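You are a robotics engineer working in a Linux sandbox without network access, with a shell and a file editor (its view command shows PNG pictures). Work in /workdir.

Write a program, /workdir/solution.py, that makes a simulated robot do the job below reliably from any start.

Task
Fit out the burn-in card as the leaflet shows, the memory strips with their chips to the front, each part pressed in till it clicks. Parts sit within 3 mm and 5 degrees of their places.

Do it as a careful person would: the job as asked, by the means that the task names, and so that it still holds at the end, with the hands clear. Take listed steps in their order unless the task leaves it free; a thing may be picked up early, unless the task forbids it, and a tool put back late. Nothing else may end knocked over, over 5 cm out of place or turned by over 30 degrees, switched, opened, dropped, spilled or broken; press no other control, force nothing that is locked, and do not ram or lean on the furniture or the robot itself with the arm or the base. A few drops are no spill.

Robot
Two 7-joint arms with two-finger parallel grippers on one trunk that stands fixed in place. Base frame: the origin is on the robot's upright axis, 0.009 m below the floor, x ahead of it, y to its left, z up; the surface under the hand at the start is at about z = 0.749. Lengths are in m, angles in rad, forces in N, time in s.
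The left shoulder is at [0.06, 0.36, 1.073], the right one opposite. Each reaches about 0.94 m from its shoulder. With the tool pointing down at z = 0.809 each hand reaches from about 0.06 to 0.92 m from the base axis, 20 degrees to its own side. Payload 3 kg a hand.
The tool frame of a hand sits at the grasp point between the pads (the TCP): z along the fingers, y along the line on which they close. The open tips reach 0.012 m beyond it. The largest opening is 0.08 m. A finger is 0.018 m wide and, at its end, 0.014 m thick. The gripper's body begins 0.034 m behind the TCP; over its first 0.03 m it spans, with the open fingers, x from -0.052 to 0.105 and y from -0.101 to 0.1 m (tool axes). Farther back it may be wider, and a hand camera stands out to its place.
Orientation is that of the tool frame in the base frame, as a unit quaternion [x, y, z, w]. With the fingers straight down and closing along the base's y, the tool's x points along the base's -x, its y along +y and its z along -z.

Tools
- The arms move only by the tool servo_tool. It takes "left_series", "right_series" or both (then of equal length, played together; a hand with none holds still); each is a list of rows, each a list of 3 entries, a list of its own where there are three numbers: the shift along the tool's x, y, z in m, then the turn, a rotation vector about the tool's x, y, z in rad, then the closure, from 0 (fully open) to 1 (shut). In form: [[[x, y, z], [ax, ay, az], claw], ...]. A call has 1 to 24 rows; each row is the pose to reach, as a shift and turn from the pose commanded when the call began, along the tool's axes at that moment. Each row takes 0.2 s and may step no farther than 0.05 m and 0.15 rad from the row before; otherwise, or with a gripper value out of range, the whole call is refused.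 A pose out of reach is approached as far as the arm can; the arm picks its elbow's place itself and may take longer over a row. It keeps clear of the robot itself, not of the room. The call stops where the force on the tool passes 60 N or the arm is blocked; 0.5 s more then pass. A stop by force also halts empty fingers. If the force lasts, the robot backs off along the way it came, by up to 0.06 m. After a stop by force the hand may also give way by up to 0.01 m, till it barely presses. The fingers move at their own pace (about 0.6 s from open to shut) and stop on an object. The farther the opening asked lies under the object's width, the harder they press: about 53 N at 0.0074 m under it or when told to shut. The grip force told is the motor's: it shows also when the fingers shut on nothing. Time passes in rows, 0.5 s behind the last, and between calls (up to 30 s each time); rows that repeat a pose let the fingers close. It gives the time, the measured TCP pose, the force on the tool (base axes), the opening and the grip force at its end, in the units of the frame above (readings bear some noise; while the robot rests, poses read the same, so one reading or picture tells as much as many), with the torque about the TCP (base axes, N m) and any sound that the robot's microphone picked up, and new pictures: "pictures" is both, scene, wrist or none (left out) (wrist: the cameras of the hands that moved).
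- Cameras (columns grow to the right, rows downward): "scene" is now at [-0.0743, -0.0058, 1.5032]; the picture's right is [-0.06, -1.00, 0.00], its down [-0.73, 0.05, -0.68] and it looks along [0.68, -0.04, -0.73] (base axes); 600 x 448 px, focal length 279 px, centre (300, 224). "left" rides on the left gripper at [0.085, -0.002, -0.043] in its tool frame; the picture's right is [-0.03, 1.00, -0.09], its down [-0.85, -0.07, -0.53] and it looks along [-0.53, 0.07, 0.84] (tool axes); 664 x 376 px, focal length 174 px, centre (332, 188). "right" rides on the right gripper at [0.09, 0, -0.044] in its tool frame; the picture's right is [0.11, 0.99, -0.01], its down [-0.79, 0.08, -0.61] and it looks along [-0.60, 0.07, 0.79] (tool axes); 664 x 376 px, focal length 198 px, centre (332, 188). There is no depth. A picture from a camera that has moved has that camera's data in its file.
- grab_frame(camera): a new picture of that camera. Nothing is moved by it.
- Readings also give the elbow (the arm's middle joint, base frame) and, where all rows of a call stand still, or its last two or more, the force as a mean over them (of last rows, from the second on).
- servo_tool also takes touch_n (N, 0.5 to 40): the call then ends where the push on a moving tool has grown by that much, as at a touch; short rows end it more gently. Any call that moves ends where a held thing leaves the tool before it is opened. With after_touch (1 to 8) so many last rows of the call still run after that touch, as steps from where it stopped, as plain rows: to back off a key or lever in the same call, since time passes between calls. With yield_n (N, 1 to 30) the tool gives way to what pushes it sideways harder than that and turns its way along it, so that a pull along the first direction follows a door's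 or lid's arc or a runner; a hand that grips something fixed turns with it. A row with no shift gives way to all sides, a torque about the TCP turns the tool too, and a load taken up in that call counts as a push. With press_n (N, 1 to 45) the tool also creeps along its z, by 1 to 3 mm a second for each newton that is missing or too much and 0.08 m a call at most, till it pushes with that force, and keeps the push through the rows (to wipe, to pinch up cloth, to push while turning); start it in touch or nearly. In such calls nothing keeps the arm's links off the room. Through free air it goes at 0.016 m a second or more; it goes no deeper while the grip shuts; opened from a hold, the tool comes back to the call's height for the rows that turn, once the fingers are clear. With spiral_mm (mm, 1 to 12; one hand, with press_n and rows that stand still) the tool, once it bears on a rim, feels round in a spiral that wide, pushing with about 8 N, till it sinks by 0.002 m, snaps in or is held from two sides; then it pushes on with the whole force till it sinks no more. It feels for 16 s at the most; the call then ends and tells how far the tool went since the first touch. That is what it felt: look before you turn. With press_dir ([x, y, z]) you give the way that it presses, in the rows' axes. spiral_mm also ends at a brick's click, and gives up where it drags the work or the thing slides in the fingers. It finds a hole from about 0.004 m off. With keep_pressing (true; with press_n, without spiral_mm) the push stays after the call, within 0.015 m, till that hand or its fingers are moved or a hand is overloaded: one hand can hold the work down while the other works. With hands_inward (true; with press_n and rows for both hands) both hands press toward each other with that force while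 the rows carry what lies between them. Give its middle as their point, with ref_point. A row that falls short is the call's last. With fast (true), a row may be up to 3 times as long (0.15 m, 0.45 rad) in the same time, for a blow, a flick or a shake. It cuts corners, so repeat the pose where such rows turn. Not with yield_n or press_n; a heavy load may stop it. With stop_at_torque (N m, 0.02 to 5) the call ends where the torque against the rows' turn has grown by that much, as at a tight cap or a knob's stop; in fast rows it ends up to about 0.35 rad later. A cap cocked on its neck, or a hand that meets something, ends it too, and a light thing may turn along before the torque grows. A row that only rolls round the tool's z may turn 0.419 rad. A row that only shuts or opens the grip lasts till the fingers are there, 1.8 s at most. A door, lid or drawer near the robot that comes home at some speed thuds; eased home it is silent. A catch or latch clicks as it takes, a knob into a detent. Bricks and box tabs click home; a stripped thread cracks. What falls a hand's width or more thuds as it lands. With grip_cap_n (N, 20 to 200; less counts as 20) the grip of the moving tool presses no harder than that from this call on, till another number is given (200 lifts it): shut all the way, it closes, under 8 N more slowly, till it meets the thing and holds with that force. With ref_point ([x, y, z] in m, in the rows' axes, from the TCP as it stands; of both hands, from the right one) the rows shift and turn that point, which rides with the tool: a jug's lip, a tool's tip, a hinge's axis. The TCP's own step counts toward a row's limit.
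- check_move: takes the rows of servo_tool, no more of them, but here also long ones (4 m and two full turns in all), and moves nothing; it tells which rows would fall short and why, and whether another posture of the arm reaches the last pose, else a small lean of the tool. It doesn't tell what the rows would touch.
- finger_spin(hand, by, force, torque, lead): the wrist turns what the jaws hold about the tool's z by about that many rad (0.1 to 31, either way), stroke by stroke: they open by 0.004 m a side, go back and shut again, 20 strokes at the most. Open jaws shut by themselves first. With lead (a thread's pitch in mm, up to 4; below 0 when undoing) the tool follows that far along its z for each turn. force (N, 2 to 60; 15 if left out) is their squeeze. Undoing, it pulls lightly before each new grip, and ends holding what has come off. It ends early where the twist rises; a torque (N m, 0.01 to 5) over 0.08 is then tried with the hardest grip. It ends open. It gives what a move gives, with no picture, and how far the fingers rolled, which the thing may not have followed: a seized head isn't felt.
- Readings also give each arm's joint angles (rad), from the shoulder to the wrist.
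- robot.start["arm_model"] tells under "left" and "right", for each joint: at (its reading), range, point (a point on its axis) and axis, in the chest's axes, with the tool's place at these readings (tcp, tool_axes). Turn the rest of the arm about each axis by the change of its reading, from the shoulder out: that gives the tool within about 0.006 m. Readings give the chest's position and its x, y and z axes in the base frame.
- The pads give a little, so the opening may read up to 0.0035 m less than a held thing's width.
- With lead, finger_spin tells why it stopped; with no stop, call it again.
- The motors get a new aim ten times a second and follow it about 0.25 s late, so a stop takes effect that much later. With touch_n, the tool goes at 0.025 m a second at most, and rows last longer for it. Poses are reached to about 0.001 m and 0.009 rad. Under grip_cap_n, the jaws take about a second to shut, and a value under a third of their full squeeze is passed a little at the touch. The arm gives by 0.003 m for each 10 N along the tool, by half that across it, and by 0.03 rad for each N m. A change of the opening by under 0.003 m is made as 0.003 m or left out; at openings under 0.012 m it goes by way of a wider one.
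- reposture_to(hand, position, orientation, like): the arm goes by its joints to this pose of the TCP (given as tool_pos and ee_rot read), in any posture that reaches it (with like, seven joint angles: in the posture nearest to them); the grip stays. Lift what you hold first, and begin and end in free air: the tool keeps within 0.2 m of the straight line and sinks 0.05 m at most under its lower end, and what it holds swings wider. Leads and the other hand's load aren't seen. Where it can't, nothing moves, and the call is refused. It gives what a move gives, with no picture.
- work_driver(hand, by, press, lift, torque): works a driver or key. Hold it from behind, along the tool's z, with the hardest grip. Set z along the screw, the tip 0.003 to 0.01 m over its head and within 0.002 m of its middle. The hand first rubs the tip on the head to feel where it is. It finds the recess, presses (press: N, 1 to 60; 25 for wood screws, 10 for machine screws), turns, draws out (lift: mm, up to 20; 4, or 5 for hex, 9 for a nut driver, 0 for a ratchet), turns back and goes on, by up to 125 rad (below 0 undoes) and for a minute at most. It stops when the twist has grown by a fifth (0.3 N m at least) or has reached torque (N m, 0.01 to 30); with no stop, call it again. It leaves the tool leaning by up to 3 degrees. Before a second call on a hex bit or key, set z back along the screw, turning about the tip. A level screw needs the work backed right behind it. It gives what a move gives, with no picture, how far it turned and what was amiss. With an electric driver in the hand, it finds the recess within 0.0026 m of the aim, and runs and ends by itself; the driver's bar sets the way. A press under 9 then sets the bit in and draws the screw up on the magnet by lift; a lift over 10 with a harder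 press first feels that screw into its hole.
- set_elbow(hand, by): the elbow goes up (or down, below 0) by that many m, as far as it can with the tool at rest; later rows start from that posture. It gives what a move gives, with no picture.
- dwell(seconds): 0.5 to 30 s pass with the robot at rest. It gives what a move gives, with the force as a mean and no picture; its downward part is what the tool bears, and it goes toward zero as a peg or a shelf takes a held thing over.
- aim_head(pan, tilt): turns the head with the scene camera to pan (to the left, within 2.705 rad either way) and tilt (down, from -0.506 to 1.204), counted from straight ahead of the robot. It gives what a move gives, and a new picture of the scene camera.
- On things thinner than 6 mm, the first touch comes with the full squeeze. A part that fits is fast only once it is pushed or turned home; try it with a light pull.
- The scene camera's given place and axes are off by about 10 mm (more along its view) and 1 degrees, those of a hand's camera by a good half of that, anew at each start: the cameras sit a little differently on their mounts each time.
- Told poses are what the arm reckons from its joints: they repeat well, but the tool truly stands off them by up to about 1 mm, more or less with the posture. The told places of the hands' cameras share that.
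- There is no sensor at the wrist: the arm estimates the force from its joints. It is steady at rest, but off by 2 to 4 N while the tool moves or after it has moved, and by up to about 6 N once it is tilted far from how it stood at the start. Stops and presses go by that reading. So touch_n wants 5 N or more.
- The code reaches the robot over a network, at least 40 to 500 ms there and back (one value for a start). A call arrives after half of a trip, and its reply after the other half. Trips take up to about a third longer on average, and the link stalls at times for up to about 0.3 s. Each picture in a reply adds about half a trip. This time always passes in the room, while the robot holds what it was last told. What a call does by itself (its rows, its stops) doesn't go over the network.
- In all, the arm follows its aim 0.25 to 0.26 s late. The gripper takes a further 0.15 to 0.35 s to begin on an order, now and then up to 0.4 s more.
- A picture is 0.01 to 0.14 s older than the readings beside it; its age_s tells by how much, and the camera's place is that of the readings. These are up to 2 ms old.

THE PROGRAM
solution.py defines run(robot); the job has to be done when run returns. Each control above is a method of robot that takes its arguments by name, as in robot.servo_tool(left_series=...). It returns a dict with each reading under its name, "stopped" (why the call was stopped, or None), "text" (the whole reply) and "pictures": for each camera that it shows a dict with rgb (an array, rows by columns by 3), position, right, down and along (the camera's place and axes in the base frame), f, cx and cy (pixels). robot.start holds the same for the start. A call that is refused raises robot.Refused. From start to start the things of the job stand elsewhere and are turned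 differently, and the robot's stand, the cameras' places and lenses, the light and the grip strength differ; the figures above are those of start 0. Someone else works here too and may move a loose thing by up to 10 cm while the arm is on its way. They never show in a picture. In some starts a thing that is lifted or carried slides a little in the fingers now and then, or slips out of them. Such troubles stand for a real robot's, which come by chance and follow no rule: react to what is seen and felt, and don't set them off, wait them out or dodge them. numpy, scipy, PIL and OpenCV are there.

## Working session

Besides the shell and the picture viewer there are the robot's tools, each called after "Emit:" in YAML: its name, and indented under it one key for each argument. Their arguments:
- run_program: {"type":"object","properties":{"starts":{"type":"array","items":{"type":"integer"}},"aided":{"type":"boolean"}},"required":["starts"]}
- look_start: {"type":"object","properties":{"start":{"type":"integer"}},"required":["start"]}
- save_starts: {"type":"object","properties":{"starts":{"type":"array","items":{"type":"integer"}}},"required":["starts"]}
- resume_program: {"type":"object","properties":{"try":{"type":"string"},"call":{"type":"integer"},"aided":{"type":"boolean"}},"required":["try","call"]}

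Start 0 reads:
time_s: 0.0
left_tool_pos: [0.4584, 0.2417, 1.002]
left_ee_rot: [0.0, 1.0, 0.0, -0.001]
left_ft_force: [0.1, 0.1, 0.1]
left_ft_torque: [-0.02, 0.01, -0.01]
left_opening: 0.0801
left_grasp_force: 0.0
left_joint angles: [0.161, -0.307, 0.127, 2.592, 0.051, 0.857, 0.25]
left_elbow: [0.041, 0.3521, 1.399]
right_tool_pos: [0.4064, -0.0567, 1.0938]
right_ee_rot: [0.0, 1.0, 0.0, 0.0]
right_ft_force: [0.1, 0.6, 0.3]
right_ft_torque: [-0.04, 0.0, 0.03]
right_opening: 0.0801
right_grasp_force: 0.0
right_joint angles: [0.559, -0.281, 0.15, 2.316, 0.045, 1.107, 0.682]
right_elbow: [0.0453, -0.355, 1.399]
chest position: [-0.0, -0.0001, 1.0731]
chest axes: [[1.0, 0.0, 0.0], [0.0, 1.0, 0.0], [0.0, 0.0, 1.0]]
head pan, tilt: [-0.065, 0.82]
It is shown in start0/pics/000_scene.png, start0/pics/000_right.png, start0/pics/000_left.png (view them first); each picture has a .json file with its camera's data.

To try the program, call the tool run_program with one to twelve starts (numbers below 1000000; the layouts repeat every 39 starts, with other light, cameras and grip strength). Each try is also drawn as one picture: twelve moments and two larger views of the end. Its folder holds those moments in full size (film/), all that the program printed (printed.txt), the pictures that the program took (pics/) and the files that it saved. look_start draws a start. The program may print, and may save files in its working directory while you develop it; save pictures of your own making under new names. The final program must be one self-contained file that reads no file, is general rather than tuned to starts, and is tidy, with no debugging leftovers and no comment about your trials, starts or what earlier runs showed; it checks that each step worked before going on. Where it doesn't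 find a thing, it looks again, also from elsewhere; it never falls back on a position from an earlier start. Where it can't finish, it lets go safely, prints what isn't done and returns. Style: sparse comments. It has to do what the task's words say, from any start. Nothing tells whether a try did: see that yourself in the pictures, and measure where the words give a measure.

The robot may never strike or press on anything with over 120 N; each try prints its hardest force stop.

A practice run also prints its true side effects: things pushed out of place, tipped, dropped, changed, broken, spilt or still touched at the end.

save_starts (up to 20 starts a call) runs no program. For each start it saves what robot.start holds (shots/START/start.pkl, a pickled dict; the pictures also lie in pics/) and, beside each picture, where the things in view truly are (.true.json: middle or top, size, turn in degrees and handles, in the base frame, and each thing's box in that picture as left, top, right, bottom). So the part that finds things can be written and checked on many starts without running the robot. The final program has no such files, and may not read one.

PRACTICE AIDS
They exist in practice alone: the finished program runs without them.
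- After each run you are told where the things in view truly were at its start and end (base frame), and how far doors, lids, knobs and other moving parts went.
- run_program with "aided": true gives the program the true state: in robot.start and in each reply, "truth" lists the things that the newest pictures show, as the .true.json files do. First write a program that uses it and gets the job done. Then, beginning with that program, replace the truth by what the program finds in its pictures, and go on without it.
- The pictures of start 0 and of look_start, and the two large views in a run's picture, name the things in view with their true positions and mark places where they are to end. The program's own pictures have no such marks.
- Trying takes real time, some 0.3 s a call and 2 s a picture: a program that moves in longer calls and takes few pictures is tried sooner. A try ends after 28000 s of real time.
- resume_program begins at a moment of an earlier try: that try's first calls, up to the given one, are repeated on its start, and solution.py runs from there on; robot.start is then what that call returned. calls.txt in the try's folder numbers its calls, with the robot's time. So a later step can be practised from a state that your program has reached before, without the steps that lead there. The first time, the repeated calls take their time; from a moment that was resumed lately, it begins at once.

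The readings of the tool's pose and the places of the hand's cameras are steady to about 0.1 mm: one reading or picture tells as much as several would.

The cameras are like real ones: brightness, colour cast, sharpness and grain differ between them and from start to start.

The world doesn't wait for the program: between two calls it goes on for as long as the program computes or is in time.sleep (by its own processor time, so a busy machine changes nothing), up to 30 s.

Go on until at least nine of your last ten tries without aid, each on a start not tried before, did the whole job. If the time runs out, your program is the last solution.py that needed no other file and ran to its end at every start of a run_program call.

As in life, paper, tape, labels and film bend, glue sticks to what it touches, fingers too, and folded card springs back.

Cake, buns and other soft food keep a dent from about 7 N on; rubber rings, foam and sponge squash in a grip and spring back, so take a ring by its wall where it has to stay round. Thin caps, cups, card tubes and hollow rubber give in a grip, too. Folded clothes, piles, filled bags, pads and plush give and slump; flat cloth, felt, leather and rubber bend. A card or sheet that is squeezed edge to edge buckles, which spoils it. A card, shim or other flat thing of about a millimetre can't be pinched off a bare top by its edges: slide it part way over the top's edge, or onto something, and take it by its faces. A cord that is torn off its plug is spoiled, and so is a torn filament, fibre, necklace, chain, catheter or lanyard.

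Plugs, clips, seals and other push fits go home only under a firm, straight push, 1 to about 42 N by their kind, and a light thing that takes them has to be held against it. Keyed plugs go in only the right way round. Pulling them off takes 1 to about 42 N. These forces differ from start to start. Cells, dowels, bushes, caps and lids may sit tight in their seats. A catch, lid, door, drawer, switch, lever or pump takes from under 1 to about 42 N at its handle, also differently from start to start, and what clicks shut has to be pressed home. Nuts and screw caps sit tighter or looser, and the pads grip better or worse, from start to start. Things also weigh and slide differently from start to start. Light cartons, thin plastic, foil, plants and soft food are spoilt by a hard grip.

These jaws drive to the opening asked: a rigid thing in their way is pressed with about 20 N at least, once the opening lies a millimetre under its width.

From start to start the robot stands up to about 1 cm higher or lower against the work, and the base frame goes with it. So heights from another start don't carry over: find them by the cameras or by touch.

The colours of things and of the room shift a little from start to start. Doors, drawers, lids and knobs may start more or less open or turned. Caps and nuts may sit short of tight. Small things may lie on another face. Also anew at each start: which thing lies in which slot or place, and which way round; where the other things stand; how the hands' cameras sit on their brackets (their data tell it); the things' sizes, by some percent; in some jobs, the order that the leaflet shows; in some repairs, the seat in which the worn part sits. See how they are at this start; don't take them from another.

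```bash
cd /workdir; ls -laR . | head -50; cat start0/pics/*.json; nproc; free -g
```

```text
.:
total 16
drwxr-xr-x  4 agent agent 4096 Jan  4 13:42 .
drwxr-xr-x 22 root  root  4096 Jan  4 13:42 ..
drwxr-xr-x  2 agent agent 4096 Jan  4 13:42 pics
drwxr-xr-x  3 agent agent 4096 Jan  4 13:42 start0

./pics:
total 8
drwxr-xr-x 2 agent agent 4096 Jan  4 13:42 .
drwxr-xr-x 4 agent agent 4096 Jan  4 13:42 ..

./start0:
total 12
drwxr-xr-x 3 agent agent 4096 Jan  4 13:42 .
drwxr-xr-x 4 agent agent 4096 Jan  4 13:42 ..
drwxr-xr-x 2 agent agent 4096 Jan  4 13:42 pics

./start0/pics:
total 1160
drwxr-xr-x 2 agent agent   4096 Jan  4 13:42 .
drwxr-xr-x 3 agent agent   4096 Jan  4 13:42 ..
-rw-r--r-- 1 agent agent    195 Jan  1  1970 000_left.json
-rw-r--r-- 1 agent agent 333575 Jan  1  1970 000_left.png
-rw-r--r-- 1 agent agent    199 Jan  1  1970 000_right.json
-rw-r--r-- 1 agent agent 434299 Jan  1  1970 000_right.png
-rw-r--r-- 1 agent agent    198 Jan  1  1970 000_scene.json
-rw-r--r-- 1 agent agent 389336 Jan  1  1970 000_scene.png
{"position": [0.3746, 0.24, 1.0443], "right": [0.0252, 0.9952, 0.0946], "down": [0.8475, -0.0715, 0.526], "along": [0.5302, 0.0668, -0.8453], "f": 173.6, "cx": 332.0, "cy": 188.0, "age_s": 0.035}{"position": [0.3172, -0.0557, 1.1387], "right": [-0.1083, 0.9941, 0.0072], "down": [0.7891, 0.0814, 0.6088], "along": [0.6046, 0.0716, -0.7933], "f": 197.7, "cx": 332.0, "cy": 188.0, "age_s": 0.041}{"position": [-0.0743, -0.0058, 1.5032], "right": [-0.0645, -0.9979, 0.0], "down": [-0.7304, 0.0472, -0.6814], "along": [0.68, -0.044, -0.7319], "f": 278.9, "cx": 300.0, "cy": 224.0, "age_s": 0.053}2
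               total        used        free      shared  buff/cache   available
Mem:               3           0           3           0           0           3
Swap:              0           0           0
```

View /workdir/start0/pics/000_scene.png

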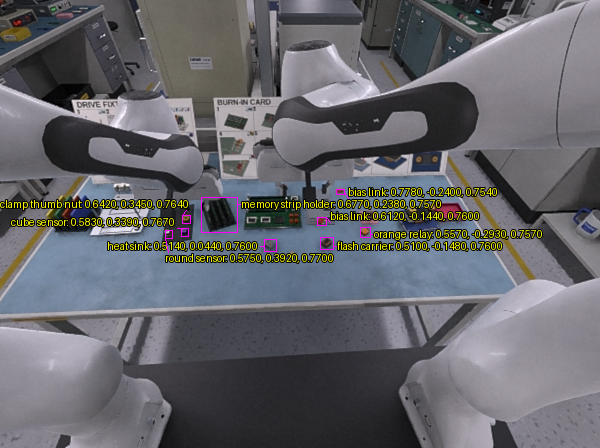

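View /workdir/start0/pics/000_right.png

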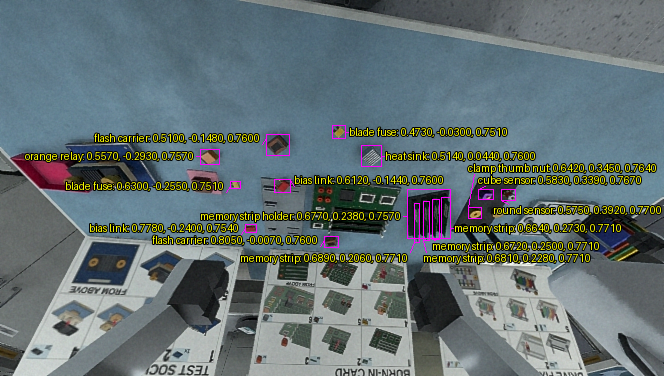

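View /workdir/start0/pics/000_left.png

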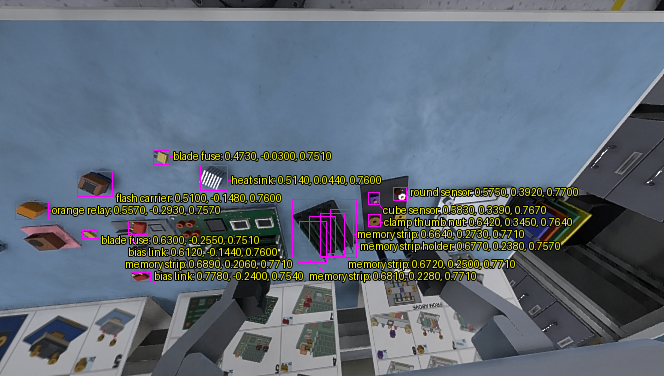

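Emit:
save_starts:
  starts: [0,1,2,3,4,5,6,7,8,9,10,11,12,13,14,15,16,17,18,19]

```text
shots/0: start.pkl, pics/000_scene.true.json, pics/000_right.true.json, pics/000_left.true.json
shots/1: start.pkl, pics/000_scene.true.json, pics/000_right.true.json, pics/000_left.true.json
shots/2: start.pkl, pics/000_scene.true.json, pics/000_right.true.json, pics/000_left.true.json
shots/3: start.pkl, pics/000_scene.true.json, pics/000_right.true.json, pics/000_left.true.json
shots/4: start.pkl, pics/000_scene.true.json, pics/000_right.true.json, pics/000_left.true.json
shots/5: start.pkl, pics/000_scene.true.json, pics/000_right.true.json, pics/000_left.true.json
shots/6: start.pkl, pics/000_scene.true.json, pics/000_right.true.json, pics/000_left.true.json
shots/7: start.pkl, pics/000_scene.true.json, pics/000_right.true.json, pics/000_left.true.json
shots/8: start.pkl, pics/000_scene.true.json, pics/000_right.true.json, pics/000_left.true.json
shots/9: start.pkl, pics/000_scene.true.json, pics/000_right.true.json, pics/000_left.true.json
shots/10: start.pkl, pics/000_scene.true.json, pics/000_right.true.json, pics/000_left.true.json
shots/11: start.pkl, pics/000_scene.true.json, pics/000_right.true.json, pics/000_left.true.json
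shots/12: start.pkl, pics/000_scene.true.json, pics/000_right.true.json, pics/000_left.true.json
shots/13: start.pkl, pics/000_scene.true.json, pics/000_right.true.json, pics/000_left.true.json
shots/14: start.pkl, pics/000_scene.true.json, pics/000_right.true.json, pics/000_left.true.json
shots/15: start.pkl, pics/000_scene.true.json, pics/000_right.true.json, pics/000_left.true.json
shots/16: start.pkl, pics/000_scene.true.json, pics/000_right.true.json, pics/000_left.true.json
shots/17: start.pkl, pics/000_scene.true.json, pics/000_right.true.json, pics/000_left.true.json
shots/18: start.pkl, pics/000_scene.true.json, pics/000_right.true.json, pics/000_left.true.json
shots/19: start.pkl, pics/000_scene.true.json, pics/000_right.true.json, pics/000_left.true.json
```

```bash
cd /workdir; ls -R shots | head -30; python3 -c "import cv2, scipy, numpy, sys; print(cv2.__version__, scipy.__version__, numpy.__version__, sys.version)"; pip list 2>/dev/null
```

```text
shots:
0
1
10
11
12
13
14
15
16
17
18
19
2
3
4
5
6
7
8
9

shots/0:
pics
start.pkl

shots/0/pics:
000_left.json
000_left.png
000_left.true.json
4.12.0 1.16.1 2.3.5 3.13.15 (main, Aug  5 2026, 12:25:43) [GCC 15.3.0]
```

```bash
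cd /workdir; cat shots/0/pics/000_right.true.json; echo; cat shots/1/pics/000_scene.true.json; python3 -c "
import pickle
d=pickle.load(open('shots/0/start.pkl','rb'))
for k,v in d.items():
    if k!='pictures': print(k, repr(v))
for k,v in d['pictures'].items(): print(k,{a:(b if a!='rgb' else b.shape) for a,b in v.items()})
"; python3 -c "import pkgutil; print(sorted(m.name for m in pkgutil.iter_modules() if 'site-packages' in str(m.module_finder)))"; which gcc g++ cc
```

```text
{"time_s": 0.0, "things": [{"name": "memory strip", "centre": [0.664, 0.273, 0.771], "size": [0.132, 0.003, 0.031], "yaw": -159.0, "tilt": 3, "foot_top_z": [0.755, 0.786], "box": [441, 197, 450, 238]}, {"name": "memory strip", "centre": [0.672, 0.25, 0.771], "size": [0.132, 0.003, 0.031], "yaw": -159.0, "tilt": 0, "foot_top_z": [0.755, 0.786], "box": [432, 199, 439, 239]}, {"name": "memory strip", "centre": [0.681, 0.228, 0.771], "size": [0.132, 0.003, 0.031], "yaw": -159.0, "tilt": 4, "foot_top_z": [0.755, 0.786], "box": [423, 201, 429, 240]}, {"name": "memory strip", "centre": [0.689, 0.206, 0.771], "size": [0.132, 0.003, 0.031], "yaw": -159.0, "tilt": 4, "foot_top_z": [0.755, 0.786], "box": [414, 203, 419, 242]}, {"name": "flash carrier", "centre": [0.51, -0.148, 0.76], "size": [0.034, 0.028, 0.022], "yaw": 131.0, "tilt": 0, "foot_top_z": [0.749, 0.771], "box": [266, 134, 289, 155]}, {"name": "flash carrier", "centre": [0.805, -0.007, 0.76], "size": [0.034, 0.028, 0.022], "yaw": 112.0, "tilt": 0, "foot_top_z": [0.749, 0.771], "box": [324, 236, 338, 247]}, {"name": "heat sink", "centre": [0.514, 0.044, 0.76], "size": [0.028, 0.028, 0.022], "yaw": 142.0, "tilt": 0, "foot_top_z": [0.749, 0.771], "box": [361, 145, 381, 166]}, {"name": "orange relay", "centre": [0.557, -0.293, 0.757], "size": [0.023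, 0.016, 0.029], "yaw": -146.0, "tilt": 90, "foot_top_z": [0.749, 0.765], "box": [200, 149, 219, 164]}, {"name": "blade fuse", "centre": [0.63, -0.255, 0.751], "size": [0.019, 0.005, 0.019], "yaw": -171.0, "tilt": 87, "foot_top_z": [0.748, 0.755], "box": [230, 181, 240, 188]}, {"name": "blade fuse", "centre": [0.473, -0.03, 0.751], "size": [0.019, 0.005, 0.019], "yaw": 144.0, "tilt": 87, "foot_top_z": [0.748, 0.755], "box": [332, 125, 345, 138]}, {"name": "bias link", "centre": [0.778, -0.24, 0.754], "size": [0.029, 0.009, 0.028], "yaw": 98.0, "tilt": 90, "foot_top_z": [0.749, 0.758], "box": [245, 224, 256, 232]}, {"name": "bias link", "centre": [0.612, -0.144, 0.76], "size": [0.029, 0.009, 0.028], "yaw": 146.0, "tilt": 90, "foot_top_z": [0.755, 0.764], "box": [274, 179, 290, 192]}, {"name": "cube sensor", "centre": [0.583, 0.339, 0.767], "size": [0.017, 0.017, 0.023], "yaw": -82.0, "tilt": 0, "foot_top_z": [0.755, 0.779], "box": [478, 189, 493, 199]}, {"name": "round sensor", "centre": [0.575, 0.392, 0.77], "size": [0.018, 0.018, 0.029], "yaw": -82.0, "tilt": 0, "foot_top_z": [0.755, 0.784], "box": [501, 189, 515, 200]}, {"name": "clamp thumb nut", "centre": [0.642, 0.345, 0.764], "size": [0.025, 0.025, 0.018], "yaw": -82.0, "tilt": 0, "foot_top_z": [0.755, 0.773], "box": [468, 207, 481, 218]}, {"name": "memory strip holder", "centre": [0.677, 0.238, 0.757], "size": [0.099, 0.155, 0.016], "yaw": -69.0, "tilt": 0, "foot_top_z": [0.749, 0.766], "box": [407, 189, 450, 238]}]}
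{"time_s": 0.0, "things": [{"name": "memory strip", "centre": [0.557, 0.323, 0.757], "size": [0.131, 0.003, 0.031], "yaw": 28.0, "tilt": 2, "foot_top_z": [0.742, 0.773], "box": [224, 217, 234, 248]}, {"name": "memory strip", "centre": [0.568, 0.303, 0.757], "size": [0.131, 0.003, 0.031], "yaw": 28.0, "tilt": 2, "foot_top_z": [0.742, 0.773], "box": [231, 216, 241, 246]}, {"name": "memory strip", "centre": [0.578, 0.284, 0.757], "size": [0.131, 0.003, 0.031], "yaw": -152.0, "tilt": 0, "foot_top_z": [0.742, 0.773], "box": [237, 214, 248, 244]}, {"name": "memory strip", "centre": [0.59, 0.263, 0.757], "size": [0.131, 0.003, 0.031], "yaw": -152.0, "tilt": 0, "foot_top_z": [0.742, 0.773], "box": [243, 211, 254, 240]}, {"name": "flash carrier", "centre": [0.773, 0.092, 0.747], "size": [0.034, 0.028, 0.022], "yaw": 40.0, "tilt": 0, "foot_top_z": [0.736, 0.758], "box": [298, 192, 308, 202]}, {"name": "flash carrier", "centre": [0.799, -0.067, 0.747], "size": [0.034, 0.028, 0.022], "yaw": -3.0, "tilt": 0, "foot_top_z": [0.736, 0.758], "box": [340, 191, 348, 200]}, {"name": "heat sink", "centre": [0.713, -0.134, 0.753], "size": [0.028, 0.028, 0.022], "yaw": 159.0, "tilt": 0, "foot_top_z": [0.742, 0.764], "box": [357, 206, 368, 216]}, {"name": "orange relay", "centre": [0.716, -0.039, 0.748], "size": [0.023, 0.016, 0.029], "yaw": 125.0, "tilt": 97, "foot_top_z": [0.736, 0.76], "box": [332, 205, 341, 214]}, {"name": "blade fuse", "centre": [0.803, 0.164, 0.738], "size": [0.019, 0.005, 0.019], "yaw": -76.0, "tilt": 87, "foot_top_z": [0.735, 0.741]}, {"name": "blade fuse", "centre": [0.703, -0.194, 0.738], "size": [0.019, 0.005, 0.019], "yaw": 157.0, "tilt": 87, "foot_top_z": [0.735, 0.741]}, {"name": "bias link", "centre": [0.802, -0.01, 0.741], "size": [0.029, 0.009, 0.028], "yaw": 170.0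, "tilt": 90, "foot_top_z": [0.736, 0.745], "box": [325, 192, 333, 198]}, {"name": "bias link", "centre": [0.49, -0.096, 0.741], "size": [0.029, 0.009, 0.028], "yaw": -163.0, "tilt": 90, "foot_top_z": [0.736, 0.745], "box": [347, 258, 358, 267]}, {"name": "memory strip holder", "centre": [0.573, 0.293, 0.744], "size": [0.099, 0.154, 0.016], "yaw": -62.0, "tilt": 0, "foot_top_z": [0.736, 0.752], "box": [221, 214, 260, 254]}, {"name": "cube sensor", "centre": [0.576, 0.423, 0.754], "size": [0.017, 0.017, 0.024], "yaw": -93.0, "tilt": 0, "foot_top_z": [0.742, 0.766], "box": [199, 223, 207, 231]}, {"name": "clamp thumb nut", "centre": [0.634, 0.418, 0.751], "size": [0.027, 0.027, 0.019], "yaw": -93.0, "tilt": 0, "foot_top_z": [0.742, 0.761], "box": [205, 211, 214, 218]}, {"name": "socket thumb nut", "centre": [0.695, -0.348, 0.804], "size": [0.025, 0.025, 0.021], "yaw": -95.0, "tilt": 0, "foot_top_z": [0.794, 0.814], "box": [424, 205, 433, 213]}]}stopped None
text 'time_s: 0.0\nleft_tool_pos: [0.4584, 0.2417, 1.002]\nleft_ee_rot: [0.0, 1.0, 0.0, -0.001]\nleft_ft_force: [0.1, 0.1, 0.1]\nleft_ft_torque: [-0.02, 0.01, -0.01]\nleft_opening: 0.0801\nleft_grasp_force: 0.0\nleft_joint angles: [0.161, -0.307, 0.127, 2.592, 0.051, 0.857, 0.25]\nleft_elbow: [0.041, 0.3521, 1.399]\nright_tool_pos: [0.4064, -0.0567, 1.0938]\nright_ee_rot: [0.0, 1.0, 0.0, 0.0]\nright_ft_force: [0.1, 0.6, 0.3]\nright_ft_torque: [-0.04, 0.0, 0.03]\nright_opening: 0.0801\nright_grasp_force: 0.0\nright_joint angles: [0.559, -0.281, 0.15, 2.316, 0.045, 1.107, 0.682]\nright_elbow: [0.0453, -0.355, 1.399]\nchest position: [-0.0, -0.0001, 1.0731]\nchest axes: [[1.0, 0.0, 0.0], [0.0, 1.0, 0.0], [0.0, 0.0, 1.0]]\nhead pan, tilt: [-0.065, 0.82]'
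time_s 0.0
left_tool_pos [0.4584, 0.2417, 1.002]
left_ee_rot [0.0, 1.0, 0.0, -0.001]
left_ft_force [0.1, 0.1, 0.1]
left_ft_torque [-0.02, 0.01, -0.01]
left_opening 0.0801
left_grasp_force 0.0
left_joint angles [0.161, -0.307, 0.127, 2.592, 0.051, 0.857, 0.25]
left_elbow [0.041, 0.3521, 1.399]
right_tool_pos [0.4064, -0.0567, 1.0938]
right_ee_rot [0.0, 1.0, 0.0, 0.0]
right_ft_force [0.1, 0.6, 0.3]
right_ft_torque [-0.04, 0.0, 0.03]
right_opening 0.0801
right_grasp_force 0.0
right_joint angles [0.559, -0.281, 0.15, 2.316, 0.045, 1.107, 0.682]
right_elbow [0.0453, -0.355, 1.399]
chest position [-0.0, -0.0001, 1.0731]
chest axes [[1.0, 0.0, 0.0], [0.0, 1.0, 0.0], [0.0, 0.0, 1.0]]
head pan, tilt [-0.065, 0.82]
arm_model {'left': {'at': [0.16127, -0.30648, 0.12741, 2.59146, 0.05114, 0.85608, 0.24888], 'range': [[-2.86234, 2.86234], [-1.72788, 1.72788], [-2.86234, 2.86234], [0.10472, 3.03687], [-2.86234, 2.86234], [-0.57596, 3.12414], [-3.64774, 2.07694]], 'point': [[0.06, 0.36, 0.0], [0.06, 0.36, 0.0], [-0.0341, 0.3753, 0.3013], [0.0412, 0.3524, 0.326], [0.3734, 0.2635, 0.1361], [0.3734, 0.2635, 0.1361], [0.4585, 0.2418, 0.029]], 'axis': [[0.0, 0.0, -1.0], [0.1606, 0.987, 0.0], [0.2978, -0.0484, -0.9534], [0.2788, 0.9596, 0.0383], [-0.7311, 0.1862, 0.6563], [0.2466, 0.9691, -0.0003], [0.0013, 0.0, 1.0]], 'slides': [False, False, False, False, False, False, False], 'tcp': [0.4584, 0.2418, -0.071], 'tool_axes': [[-1.0, 0.0002, 0.0013], [0.0002, 1.0, 0.0], [-0.0013, 0.0, -1.0]]}, 'right': {'at': [0.5592, -0.28187, 0.1494, 2.31535, 0.04608, 1.10584, 0.68173], 'range': [[-2.86234, 2.86234], [-1.72788, 1.72788], [-2.86234, 2.86234], [0.10472, 3.03687], [-2.86234, 2.86234], [-0.57596, 3.12414], [-3.64774, 2.07694]], 'point': [[0.06, -0.36, 0.0], [0.06, -0.36, 0.0], [-0.0145, -0.4066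, 0.3035], [0.0454, -0.3546, 0.3262], [0.3381, -0.112, 0.2276], [0.3381, -0.112, 0.2276], [0.4064, -0.0566, 0.1206]], 'axis': [[0.0, 0.0, 1.0], [-0.5306, 0.8477, 0.0], [-0.2357, -0.1476, 0.9605], [-0.6459, 0.7623, -0.0414], [0.6937, 0.5634, -0.4486], [-0.6305, 0.7762, -0.0002], [-0.0001, -0.0003, -1.0]], 'slides': [False, False, False, False, False, False, False], 'tcp': [0.4064, -0.0566, 0.0206], 'tool_axes': [[-1.0, -0.0005, 0.0001], [-0.0005, 1.0, -0.0003], [-0.0001, -0.0003, -1.0]]}}
scene {'position': array([-0.0743, -0.0058,  1.5032]), 'right': array([-0.0645, -0.9979,  0.    ]), 'down': array([-0.7304,  0.0472, -0.6814]), 'along': array([ 0.68  , -0.044 , -0.7319]), 'f': 278.9, 'cx': 300.0, 'cy': 224.0, 'age_s': 0.053, 'rgb': (448, 600, 3)}
right {'position': array([ 0.3172, -0.0557,  1.1387]), 'right': array([-0.1083,  0.9941,  0.0072]), 'down': array([0.7891, 0.0814, 0.6088]), 'along': array([ 0.6046,  0.0716, -0.7933]), 'f': 197.7, 'cx': 332.0, 'cy': 188.0, 'age_s': 0.041, 'rgb': (376, 664, 3)}
left {'position': array([0.3746, 0.24  , 1.0443]), 'right': array([0.0252, 0.9952, 0.0946]), 'down': array([ 0.8475, -0.0715,  0.526 ]), 'along': array([ 0.5302,  0.0668, -0.8453]), 'f': 173.6, 'cx': 332.0, 'cy': 188.0, 'age_s': 0.035, 'rgb': (376, 664, 3)}
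['OpenGL', 'PIL', 'absl', 'etils', 'fsspec', 'glfw', 'importlib_resources', 'mujoco', 'numpy', 'scipy', 'typing_extensions', 'zipp']which: no gcc in (/usr/local/sbin:/usr/local/bin:/usr/sbin:/usr/bin:/sbin:/bin)
which: no g++ in (/usr/local/sbin:/usr/local/bin:/usr/sbin:/usr/bin:/sbin:/bin)
which: no cc in (/usr/local/sbin:/usr/local/bin:/usr/sbin:/usr/bin:/sbin:/bin)
```

```bash
cd /workdir; mkdir -p v; python3 -c "
import cv2, numpy as np
ims=[cv2.resize(cv2.imread(f'shots/{i}/pics/000_scene.png')[60:340,40:560],None,fx=1.5,fy=1.5,interpolation=cv2.INTER_CUBIC) for i in range(6)]
cv2.imwrite('v/a.png',np.vstack([np.hstack(ims[i:i+2]) for i in (0,2,4)]))
im=cv2.imread('shots/0/pics/000_right.png')[::-1,::-1]
cv2.imwrite('v/b.png',cv2.resize(im,None,fx=2.5,fy=2.5,interpolation=cv2.INTER_CUBIC))
"
```

```text
(no output)
```

View /workdir/v/a.png

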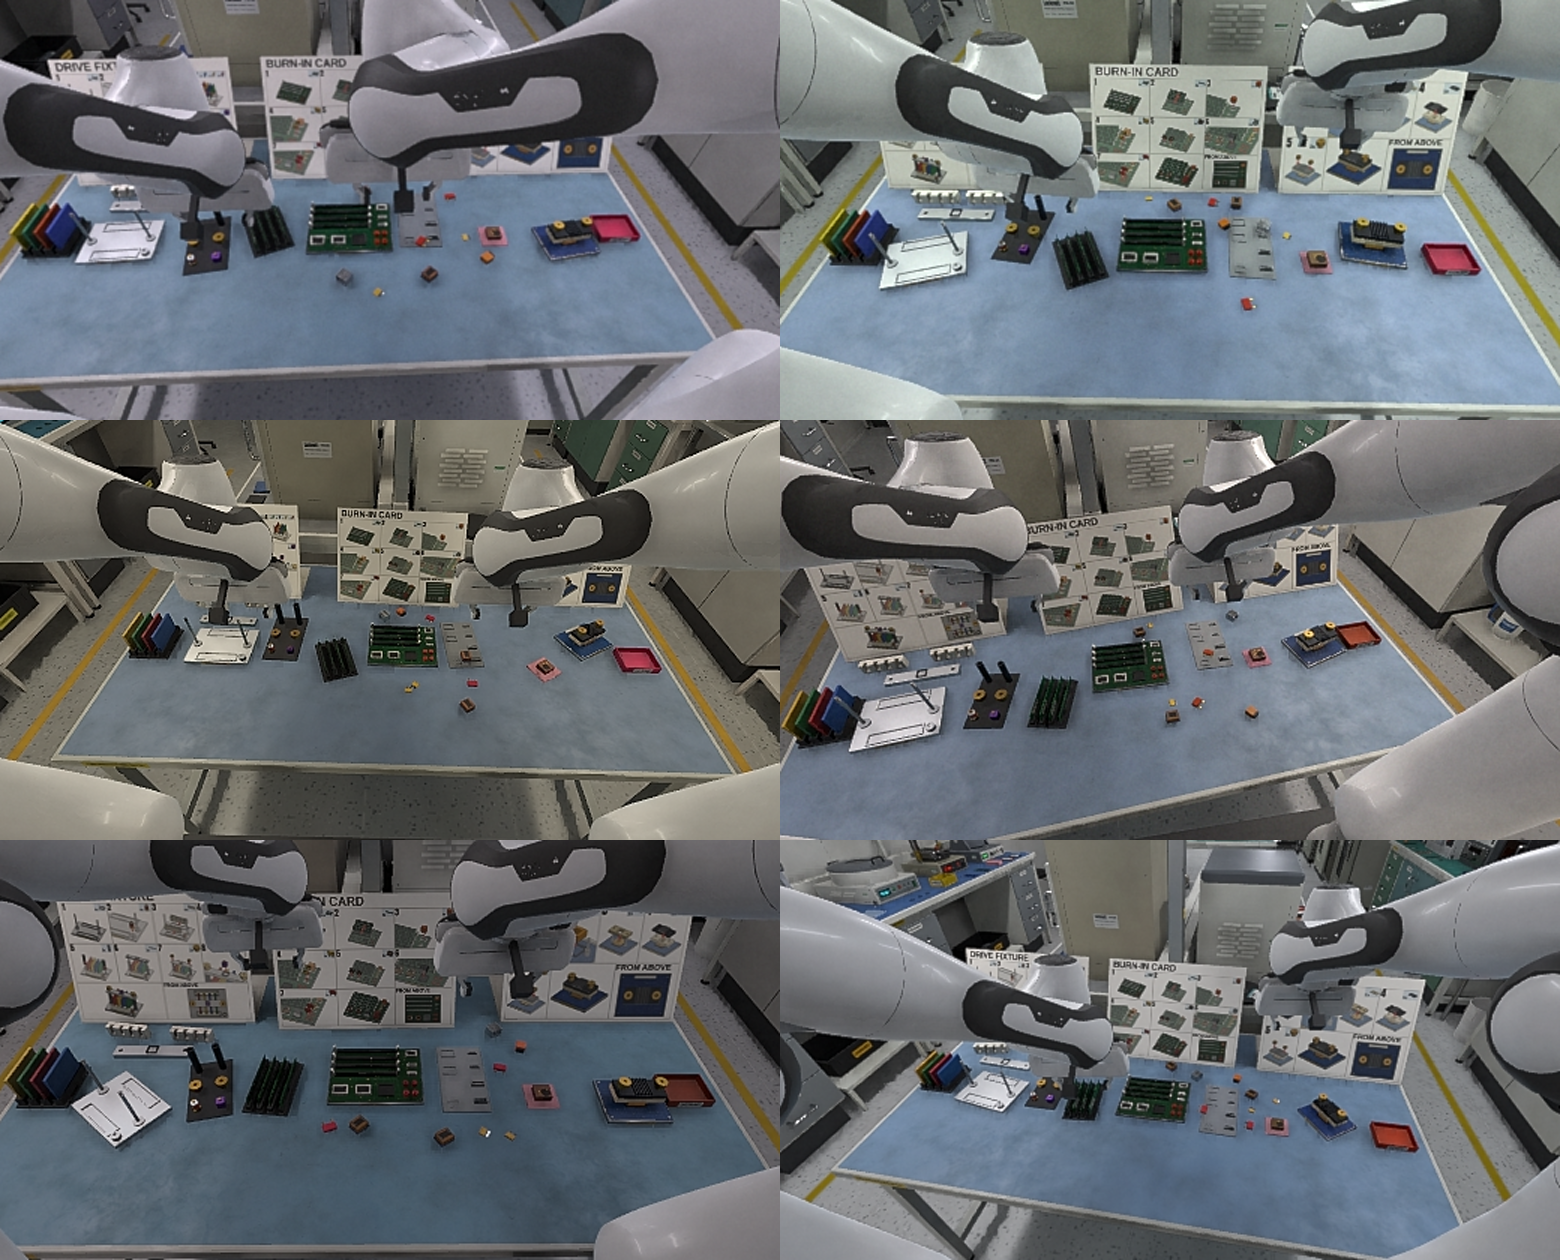

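View /workdir/v/b.png

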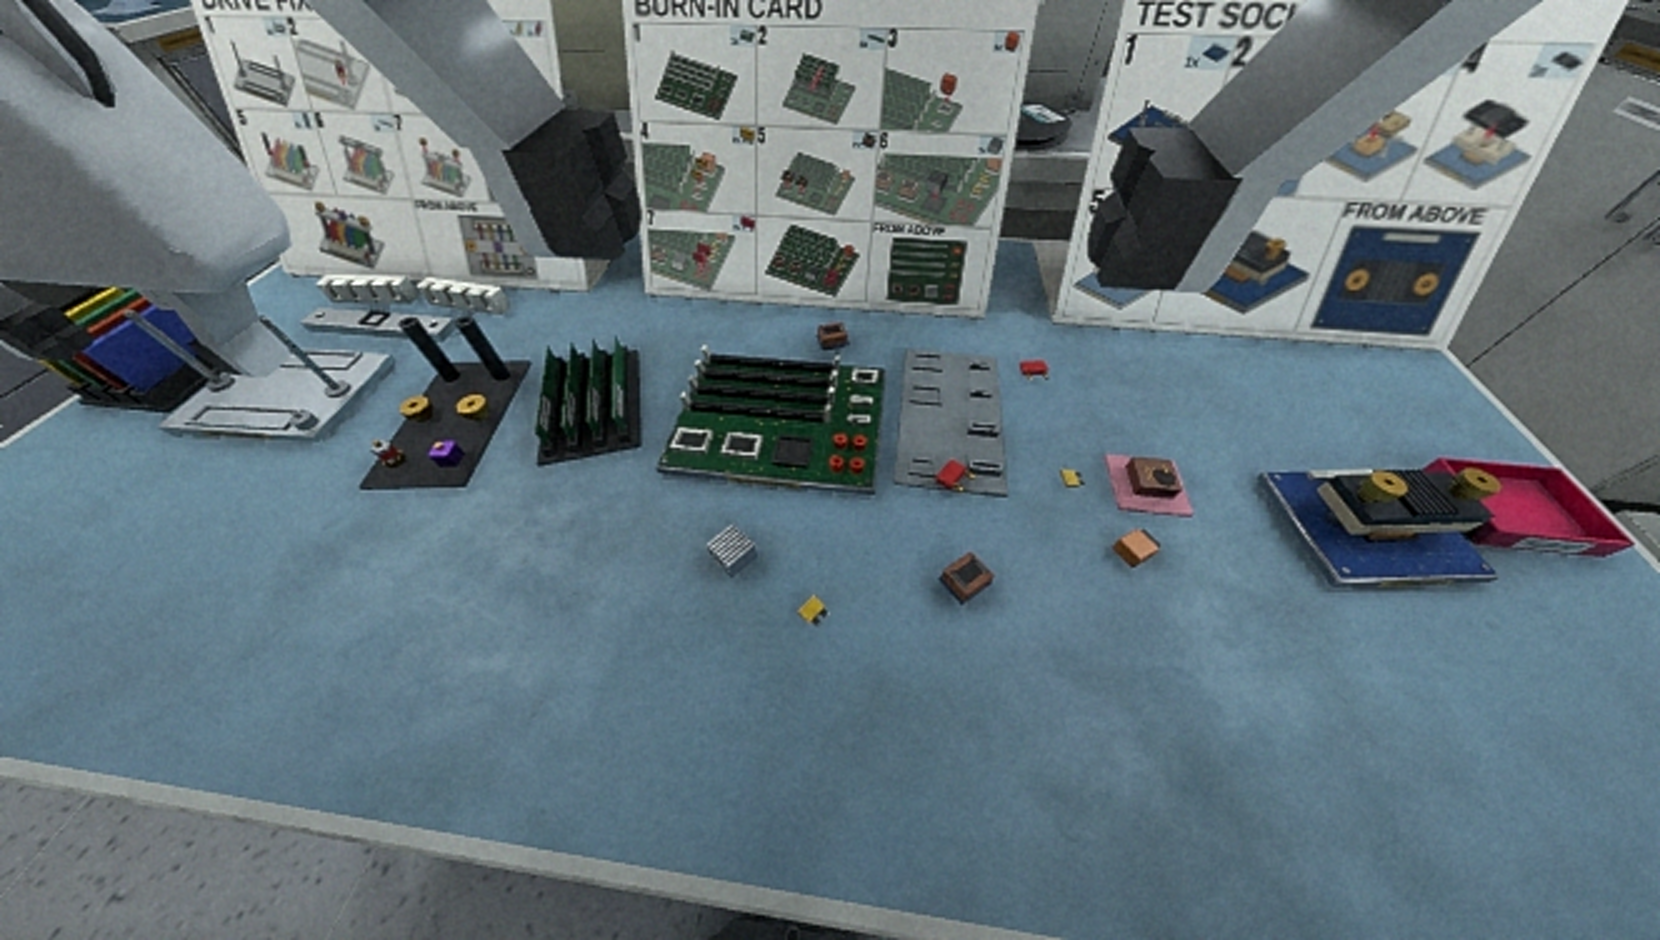

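```bash
cd /workdir; cat > tr.py <<'E'
import json,glob,sys
def truth(i):
    out=[]
    for f in glob.glob(f'shots/{i}/pics/*.true.json'):
        for t in json.load(open(f))['things']:
            if not any(o['name']==t['name'] and o['centre']==t['centre'] for o in out): out.append(t)
    return out
if __name__=='__main__':
    import os
    ids=sorted(int(i) for i in os.listdir('shots'))
    names=set(t['name'] for i in ids for t in truth(i)); print(names)
    for n in sys.argv[1:]:
        print(n)
        for i in ids:
            print(i,' | '.join('%.3f %.3f z%.3f-%.3f y%4d t%3d'%(*t['centre'][:2],*t['foot_top_z'],t['yaw'],t['tilt']) for t in truth(i) if t['name']==n), [t['size'] for t in truth(i) if t['name']==n][:1])
E
python3 tr.py "flash carrier" "heat sink" "orange relay" "blade fuse" "bias link" "memory strip holder"
```

```text
{'flash carrier', 'orange relay', 'heat sink', 'bias link', 'spacer sleeve', 'blade fuse', 'memory strip', 'scorched contact block', 'spare part pad', 'plug holder', 'clamp thumb nut', 'memory strip holder', 'cube sensor', 'burn-in card', 'socket thumb nut', 'round sensor'}
flash carrier
0 0.510 -0.148 z0.749-0.771 y 131 t  0 | 0.805 -0.007 z0.749-0.771 y 112 t  0 [[0.034, 0.028, 0.022]]
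1 0.773 0.092 z0.736-0.758 y  40 t  0 | 0.799 -0.067 z0.736-0.758 y  -3 t  0 [[0.034, 0.028, 0.022]]
2 0.485 -0.203 z0.734-0.755 y-149 t  0 | 0.650 -0.218 z0.740-0.761 y-175 t  0 [[0.032, 0.026, 0.021]]
3 0.419 -0.098 z0.747-0.768 y  91 t  0 | 0.721 -0.049 z0.747-0.768 y -74 t  0 [[0.032, 0.026, 0.021]]
4 0.439 -0.179 z0.746-0.767 y -64 t  0 | 0.486 -0.012 z0.746-0.767 y 127 t  0 [[0.034, 0.028, 0.022]]
5 0.706 -0.233 z0.746-0.768 y  52 t  0 | 0.839 0.016 z0.746-0.768 y-135 t  0 [[0.034, 0.028, 0.022]]
6 0.863 -0.011 z0.740-0.762 y-128 t  0 | 0.815 -0.305 z0.740-0.762 y   8 t  0 [[0.033, 0.027, 0.022]]
7 0.590 -0.186 z0.735-0.756 y-144 t  0 | 0.543 -0.034 z0.735-0.756 y -57 t  0 [[0.032, 0.027, 0.021]]
8 0.420 0.057 z0.739-0.761 y  51 t  0 | 0.763 -0.217 z0.739-0.761 y  18 t  0 [[0.033, 0.027, 0.022]]
9 0.653 -0.164 z0.738-0.760 y -23 t  0 | 0.488 -0.054 z0.732-0.754 y  94 t  0 [[0.034, 0.028, 0.022]]
10 0.454 0.157 z0.733-0.755 y  54 t  0 | 0.799 -0.132 z0.733-0.755 y-162 t  0 [[0.034, 0.028, 0.022]]
11 0.779 -0.225 z0.749-0.771 y-166 t  0 | 0.571 0.019 z0.749-0.771 y 144 t  0 [[0.034, 0.028, 0.022]]
12 0.804 0.095 z0.741-0.763 y  45 t  0 | 0.817 0.012 z0.741-0.763 y  78 t  0 [[0.034, 0.028, 0.022]]
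13 0.445 0.123 z0.739-0.760 y-170 t  0 | 0.763 0.093 z0.739-0.760 y-130 t  0 [[0.034, 0.028, 0.022]]
14 0.885 -0.134 z0.732-0.754 y  62 t  0 | 0.579 -0.220 z0.732-0.754 y -90 t  0 [[0.034, 0.028, 0.022]]
15 0.512 -0.387 z0.750-0.771 y -22 t  0 | 0.753 -0.303 z0.750-0.771 y-169 t  0 [[0.034, 0.028, 0.022]]
16 0.814 -0.235 z0.750-0.771 y  63 t  0 | 0.538 -0.180 z0.750-0.771 y 130 t  0 [[0.033, 0.027, 0.021]]
17 0.778 -0.151 z0.735-0.769 y-110 t 47 | 0.709 -0.137 z0.745-0.766 y -35 t  0 [[0.033, 0.027, 0.021]]
18 0.681 -0.371 z0.737-0.758 y -22 t  0 | 0.765 -0.411 z0.737-0.758 y-119 t  0 [[0.032, 0.027, 0.021]]
19 0.736 -0.161 z0.746-0.767 y-179 t  0 | 0.731 0.033 z0.746-0.767 y  77 t  0 [[0.032, 0.026, 0.02]]
heat sink
0 0.514 0.044 z0.749-0.771 y 142 t  0 [[0.028, 0.028, 0.022]]
1 0.713 -0.134 z0.742-0.764 y 159 t  0 [[0.028, 0.028, 0.022]]
2 0.822 0.014 z0.734-0.755 y -47 t  0 [[0.026, 0.026, 0.021]]
3 0.749 -0.334 z0.747-0.768 y-145 t  0 [[0.026, 0.026, 0.021]]
4 0.746 -0.355 z0.746-0.767 y  21 t  0 [[0.028, 0.028, 0.022]]
5 0.793 -0.068 z0.746-0.768 y-132 t  0 [[0.028, 0.028, 0.022]]
6 0.708 -0.300 z0.740-0.762 y  -3 t  0 [[0.027, 0.027, 0.022]]
7 0.845 -0.020 z0.735-0.756 y  -6 t  0 [[0.027, 0.027, 0.021]]
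8 0.451 -0.158 z0.739-0.761 y 168 t  0 [[0.027, 0.027, 0.022]]
9 0.878 -0.201 z0.732-0.754 y 113 t  0 [[0.028, 0.028, 0.022]]
10 0.762 0.189 z0.733-0.755 y 163 t  0 [[0.028, 0.028, 0.022]]
11 0.701 -0.131 z0.755-0.777 y-172 t  0 [[0.028, 0.028, 0.022]]
12 0.842 -0.174 z0.741-0.763 y 134 t  0 [[0.028, 0.028, 0.022]]
13 0.585 -0.094 z0.745-0.766 y 123 t  0 [[0.028, 0.028, 0.022]]
14 0.842 -0.226 z0.732-0.754 y-144 t  0 [[0.028, 0.028, 0.022]]
15 0.746 -0.156 z0.750-0.771 y -72 t  0 [[0.028, 0.028, 0.022]]
16 0.482 -0.043 z0.750-0.771 y -64 t  0 [[0.027, 0.027, 0.021]]
17 0.799 -0.210 z0.739-0.760 y 152 t  0 [[0.027, 0.027, 0.021]]
18 0.842 -0.221 z0.737-0.758 y  78 t  0 [[0.027, 0.027, 0.021]]
19 0.750 -0.110 z0.746-0.767 y -40 t  0 [[0.026, 0.026, 0.02]]
orange relay
0 0.557 -0.293 z0.749-0.765 y-146 t 90 [[0.023, 0.016, 0.029]]
1 0.716 -0.039 z0.736-0.760 y 125 t 97 [[0.023, 0.016, 0.029]]
2 0.845 -0.039 z0.734-0.749 y 134 t 90 [[0.022, 0.015, 0.027]]
3 0.403 -0.290 z0.747-0.762 y 127 t 90 [[0.022, 0.015, 0.027]]
4 0.684 -0.405 z0.746-0.761 y  68 t 90 [[0.023, 0.016, 0.029]]
5 0.782 -0.198 z0.746-0.762 y  66 t 90 [[0.023, 0.016, 0.029]]
6 0.530 -0.140 z0.740-0.756 y  37 t 90 [[0.023, 0.016, 0.028]]
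7 0.816 -0.259 z0.735-0.751 y -38 t 90 [[0.022, 0.015, 0.028]]
8 0.491 -0.114 z0.739-0.755 y 116 t 90 [[0.023, 0.016, 0.028]]
9 0.576 -0.110 z0.732-0.748 y  25 t 90 [[0.023, 0.016, 0.029]]
10 0.751 0.004 z0.733-0.749 y  11 t 90 [[0.023, 0.016, 0.029]]
11 0.662 -0.235 z0.749-0.771 y   0 t 90 [[0.023, 0.016, 0.029]]
12 0.719 -0.181 z0.747-0.763 y-170 t 90 [[0.023, 0.016, 0.029]]
13 0.766 -0.011 z0.739-0.754 y-103 t 90 [[0.023, 0.016, 0.029]]
14 0.675 -0.126 z0.738-0.754 y -71 t 90 [[0.023, 0.016, 0.029]]
15 0.442 -0.257 z0.750-0.765 y -11 t 90 [[0.023, 0.016, 0.029]]
16 0.415 -0.040 z0.750-0.765 y 121 t 90 [[0.022, 0.015, 0.028]]
17 0.528 0.123 z0.739-0.754 y-147 t 90 [[0.022, 0.016, 0.028]]
18 0.507 -0.196 z0.737-0.752 y-178 t 90 [[0.022, 0.015, 0.028]]
19 0.763 -0.230 z0.746-0.761 y-153 t 90 [[0.021, 0.015, 0.027]]
blade fuse
0 0.630 -0.255 z0.748-0.755 y-171 t 87 | 0.473 -0.030 z0.748-0.755 y 144 t 87 [[0.019, 0.005, 0.019]]
1 0.803 0.164 z0.735-0.741 y -76 t 87 | 0.703 -0.194 z0.735-0.741 y 157 t 87 [[0.019, 0.005, 0.019]]
2 0.540 -0.056 z0.733-0.739 y -96 t 87 | 0.554 -0.073 z0.733-0.739 y  55 t 87 [[0.018, 0.005, 0.018]]
3 0.754 -0.082 z0.746-0.752 y   2 t 87 | 0.465 -0.107 z0.746-0.752 y-178 t 87 [[0.018, 0.005, 0.018]]
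4 0.451 -0.265 z0.745-0.751 y 145 t 87 | 0.438 -0.316 z0.745-0.751 y-138 t 87 [[0.019, 0.005, 0.019]]
5 0.650 -0.227 z0.746-0.752 y-115 t 87 | 0.688 -0.308 z0.746-0.752 y-143 t 87 [[0.019, 0.005, 0.019]]
6 0.870 -0.088 z0.739-0.746 y 180 t 87 | 0.840 -0.165 z0.740-0.757 y 142 t103 [[0.019, 0.005, 0.019]]
7 0.853 0.154 z0.734-0.740 y -82 t 87 | 0.498 -0.142 z0.734-0.740 y  59 t 87 [[0.018, 0.005, 0.018]]
8 0.494 -0.024 z0.738-0.744 y 178 t 87 | 0.672 -0.275 z0.738-0.744 y  63 t 87 [[0.019, 0.005, 0.019]]
9 0.737 -0.230 z0.731-0.737 y -59 t 87 | 0.579 -0.276 z0.731-0.737 y 162 t 87 [[0.019, 0.005, 0.019]]
10 0.727 -0.115 z0.733-0.746 y  56 t102 | 0.481 -0.013 z0.732-0.739 y-165 t 87 [[0.019, 0.005, 0.019]]
11 0.817 -0.282 z0.748-0.754 y 163 t 87 | 0.902 -0.146 z0.748-0.754 y -49 t 87 [[0.019, 0.005, 0.019]]
12 0.548 0.026 z0.740-0.746 y-139 t 87 | 0.600 -0.255 z0.740-0.746 y   8 t 87 [[0.019, 0.005, 0.019]]
13 0.762 -0.071 z0.738-0.744 y 115 t 87 | 0.715 -0.254 z0.738-0.744 y 110 t 87 [[0.019, 0.005, 0.019]]
14 0.782 -0.220 z0.731-0.737 y-167 t 87 | 0.566 -0.158 z0.731-0.737 y 136 t 87 [[0.019, 0.005, 0.019]]
15 0.730 -0.432 z0.749-0.755 y  99 t 87 | 0.756 -0.369 z0.749-0.755 y -42 t 87 [[0.019, 0.005, 0.019]]
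16 0.501 0.032 z0.749-0.755 y-123 t 87 | 0.667 -0.232 z0.749-0.755 y  11 t 87 [[0.018, 0.005, 0.018]]
17 0.602 -0.285 z0.738-0.744 y-174 t 87 | 0.508 -0.061 z0.738-0.744 y -72 t 87 [[0.019, 0.005, 0.019]]
18 0.503 -0.100 z0.736-0.742 y  70 t 87 | 0.547 -0.142 z0.736-0.742 y  65 t 87 [[0.018, 0.005, 0.018]]
19 0.734 -0.064 z0.745-0.751 y-124 t 87 | 0.418 -0.082 z0.745-0.751 y-128 t 87 [[0.018, 0.005, 0.018]]
bias link
0 0.778 -0.240 z0.749-0.758 y  98 t 90 | 0.612 -0.144 z0.755-0.764 y 146 t 90 [[0.029, 0.009, 0.028]]
1 0.802 -0.010 z0.736-0.745 y 170 t 90 | 0.490 -0.096 z0.736-0.745 y-163 t 90 [[0.029, 0.009, 0.028]]
2 0.821 -0.127 z0.734-0.743 y  57 t 90 | 0.567 -0.228 z0.734-0.743 y -93 t 90 [[0.027, 0.008, 0.026]]
3 0.608 -0.227 z0.753-0.761 y  64 t 90 | 0.453 -0.169 z0.747-0.756 y 138 t 90 [[0.027, 0.008, 0.026]]
4 0.497 0.050 z0.746-0.754 y -75 t 90 | 0.621 -0.340 z0.746-0.754 y  72 t 90 [[0.029, 0.009, 0.028]]
5 0.645 -0.079 z0.752-0.761 y -16 t 90 | 0.589 -0.207 z0.746-0.755 y -17 t 90 [[0.029, 0.009, 0.028]]
6 0.760 -0.307 z0.740-0.749 y -13 t 90 | 0.546 -0.071 z0.740-0.749 y 107 t 90 [[0.028, 0.009, 0.027]]
7 0.808 -0.083 z0.735-0.744 y  88 t 90 | 0.658 -0.237 z0.735-0.744 y 177 t 90 [[0.028, 0.009, 0.027]]
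8 0.773 -0.046 z0.739-0.748 y-160 t 90 | 0.753 -0.292 z0.739-0.748 y 119 t 90 [[0.028, 0.009, 0.027]]
9 0.671 -0.225 z0.731-0.748 y-123 t 82 | 0.846 0.025 z0.732-0.741 y  35 t 90 [[0.029, 0.009, 0.028]]
10 0.655 0.024 z0.733-0.742 y -63 t 90 | 0.507 -0.052 z0.733-0.748 y-157 t 90 [[0.029, 0.009, 0.028]]
11 0.651 -0.133 z0.749-0.773 y-167 t126 | 0.530 -0.130 z0.749-0.758 y -69 t 90 [[0.029, 0.009, 0.028]]
12 0.833 -0.044 z0.741-0.750 y -53 t 90 | 0.495 -0.031 z0.741-0.750 y -34 t 90 [[0.029, 0.009, 0.028]]
13 0.846 -0.199 z0.739-0.747 y-137 t 90 | 0.481 -0.126 z0.739-0.747 y 158 t 90 [[0.029, 0.009, 0.028]]
14 0.729 -0.208 z0.732-0.741 y 159 t 90 | 0.701 -0.078 z0.738-0.747 y  27 t 90 [[0.029, 0.009, 0.028]]
15 0.391 -0.246 z0.750-0.758 y 144 t 90 | 0.737 -0.223 z0.750-0.758 y  42 t 90 [[0.029, 0.009, 0.028]]
16 0.796 -0.040 z0.750-0.758 y  17 t 90 | 0.867 -0.174 z0.750-0.758 y  97 t 90 [[0.028, 0.009, 0.027]]
17 0.734 -0.289 z0.739-0.748 y 149 t 90 | 0.526 0.045 z0.739-0.748 y-151 t 90 [[0.028, 0.009, 0.027]]
18 0.576 -0.064 z0.737-0.746 y-140 t 90 | 0.777 -0.219 z0.737-0.754 y 134 t102 [[0.028, 0.009, 0.027]]
19 0.342 -0.161 z0.746-0.755 y 146 t 90 | 0.490 -0.072 z0.746-0.755 y 112 t 90 [[0.027, 0.008, 0.026]]
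memory strip holder
0 0.677 0.238 z0.749-0.766 y -69 t  0 [[0.099, 0.155, 0.016]]
1 0.573 0.293 z0.736-0.752 y -62 t  0 [[0.099, 0.154, 0.016]]
2 0.641 0.147 z0.734-0.750 y -72 t  0 [[0.094, 0.146, 0.015]]
3 0.511 0.186 z0.747-0.763 y-101 t  0 [[0.094, 0.146, 0.015]]
4 0.614 0.168 z0.746-0.762 y-102 t  0 [[0.099, 0.154, 0.016]]
5 0.684 0.281 z0.746-0.763 y -93 t  0 [[0.099, 0.154, 0.016]]
6  []
7 0.661 0.244 z0.735-0.751 y-115 t  0 [[0.095, 0.148, 0.016]]
8  []
9 0.697 0.227 z0.732-0.749 y -69 t  0 [[0.099, 0.155, 0.016]]
10  []
11  []
12 0.669 0.264 z0.741-0.757 y-101 t  0 [[0.1, 0.156, 0.016]]
13 0.541 0.252 z0.739-0.755 y -88 t  0 [[0.099, 0.154, 0.016]]
14  []
15  []
16 0.672 0.239 z0.750-0.765 y -93 t  0 [[0.096, 0.15, 0.016]]
17  []
18  []
19  []
```

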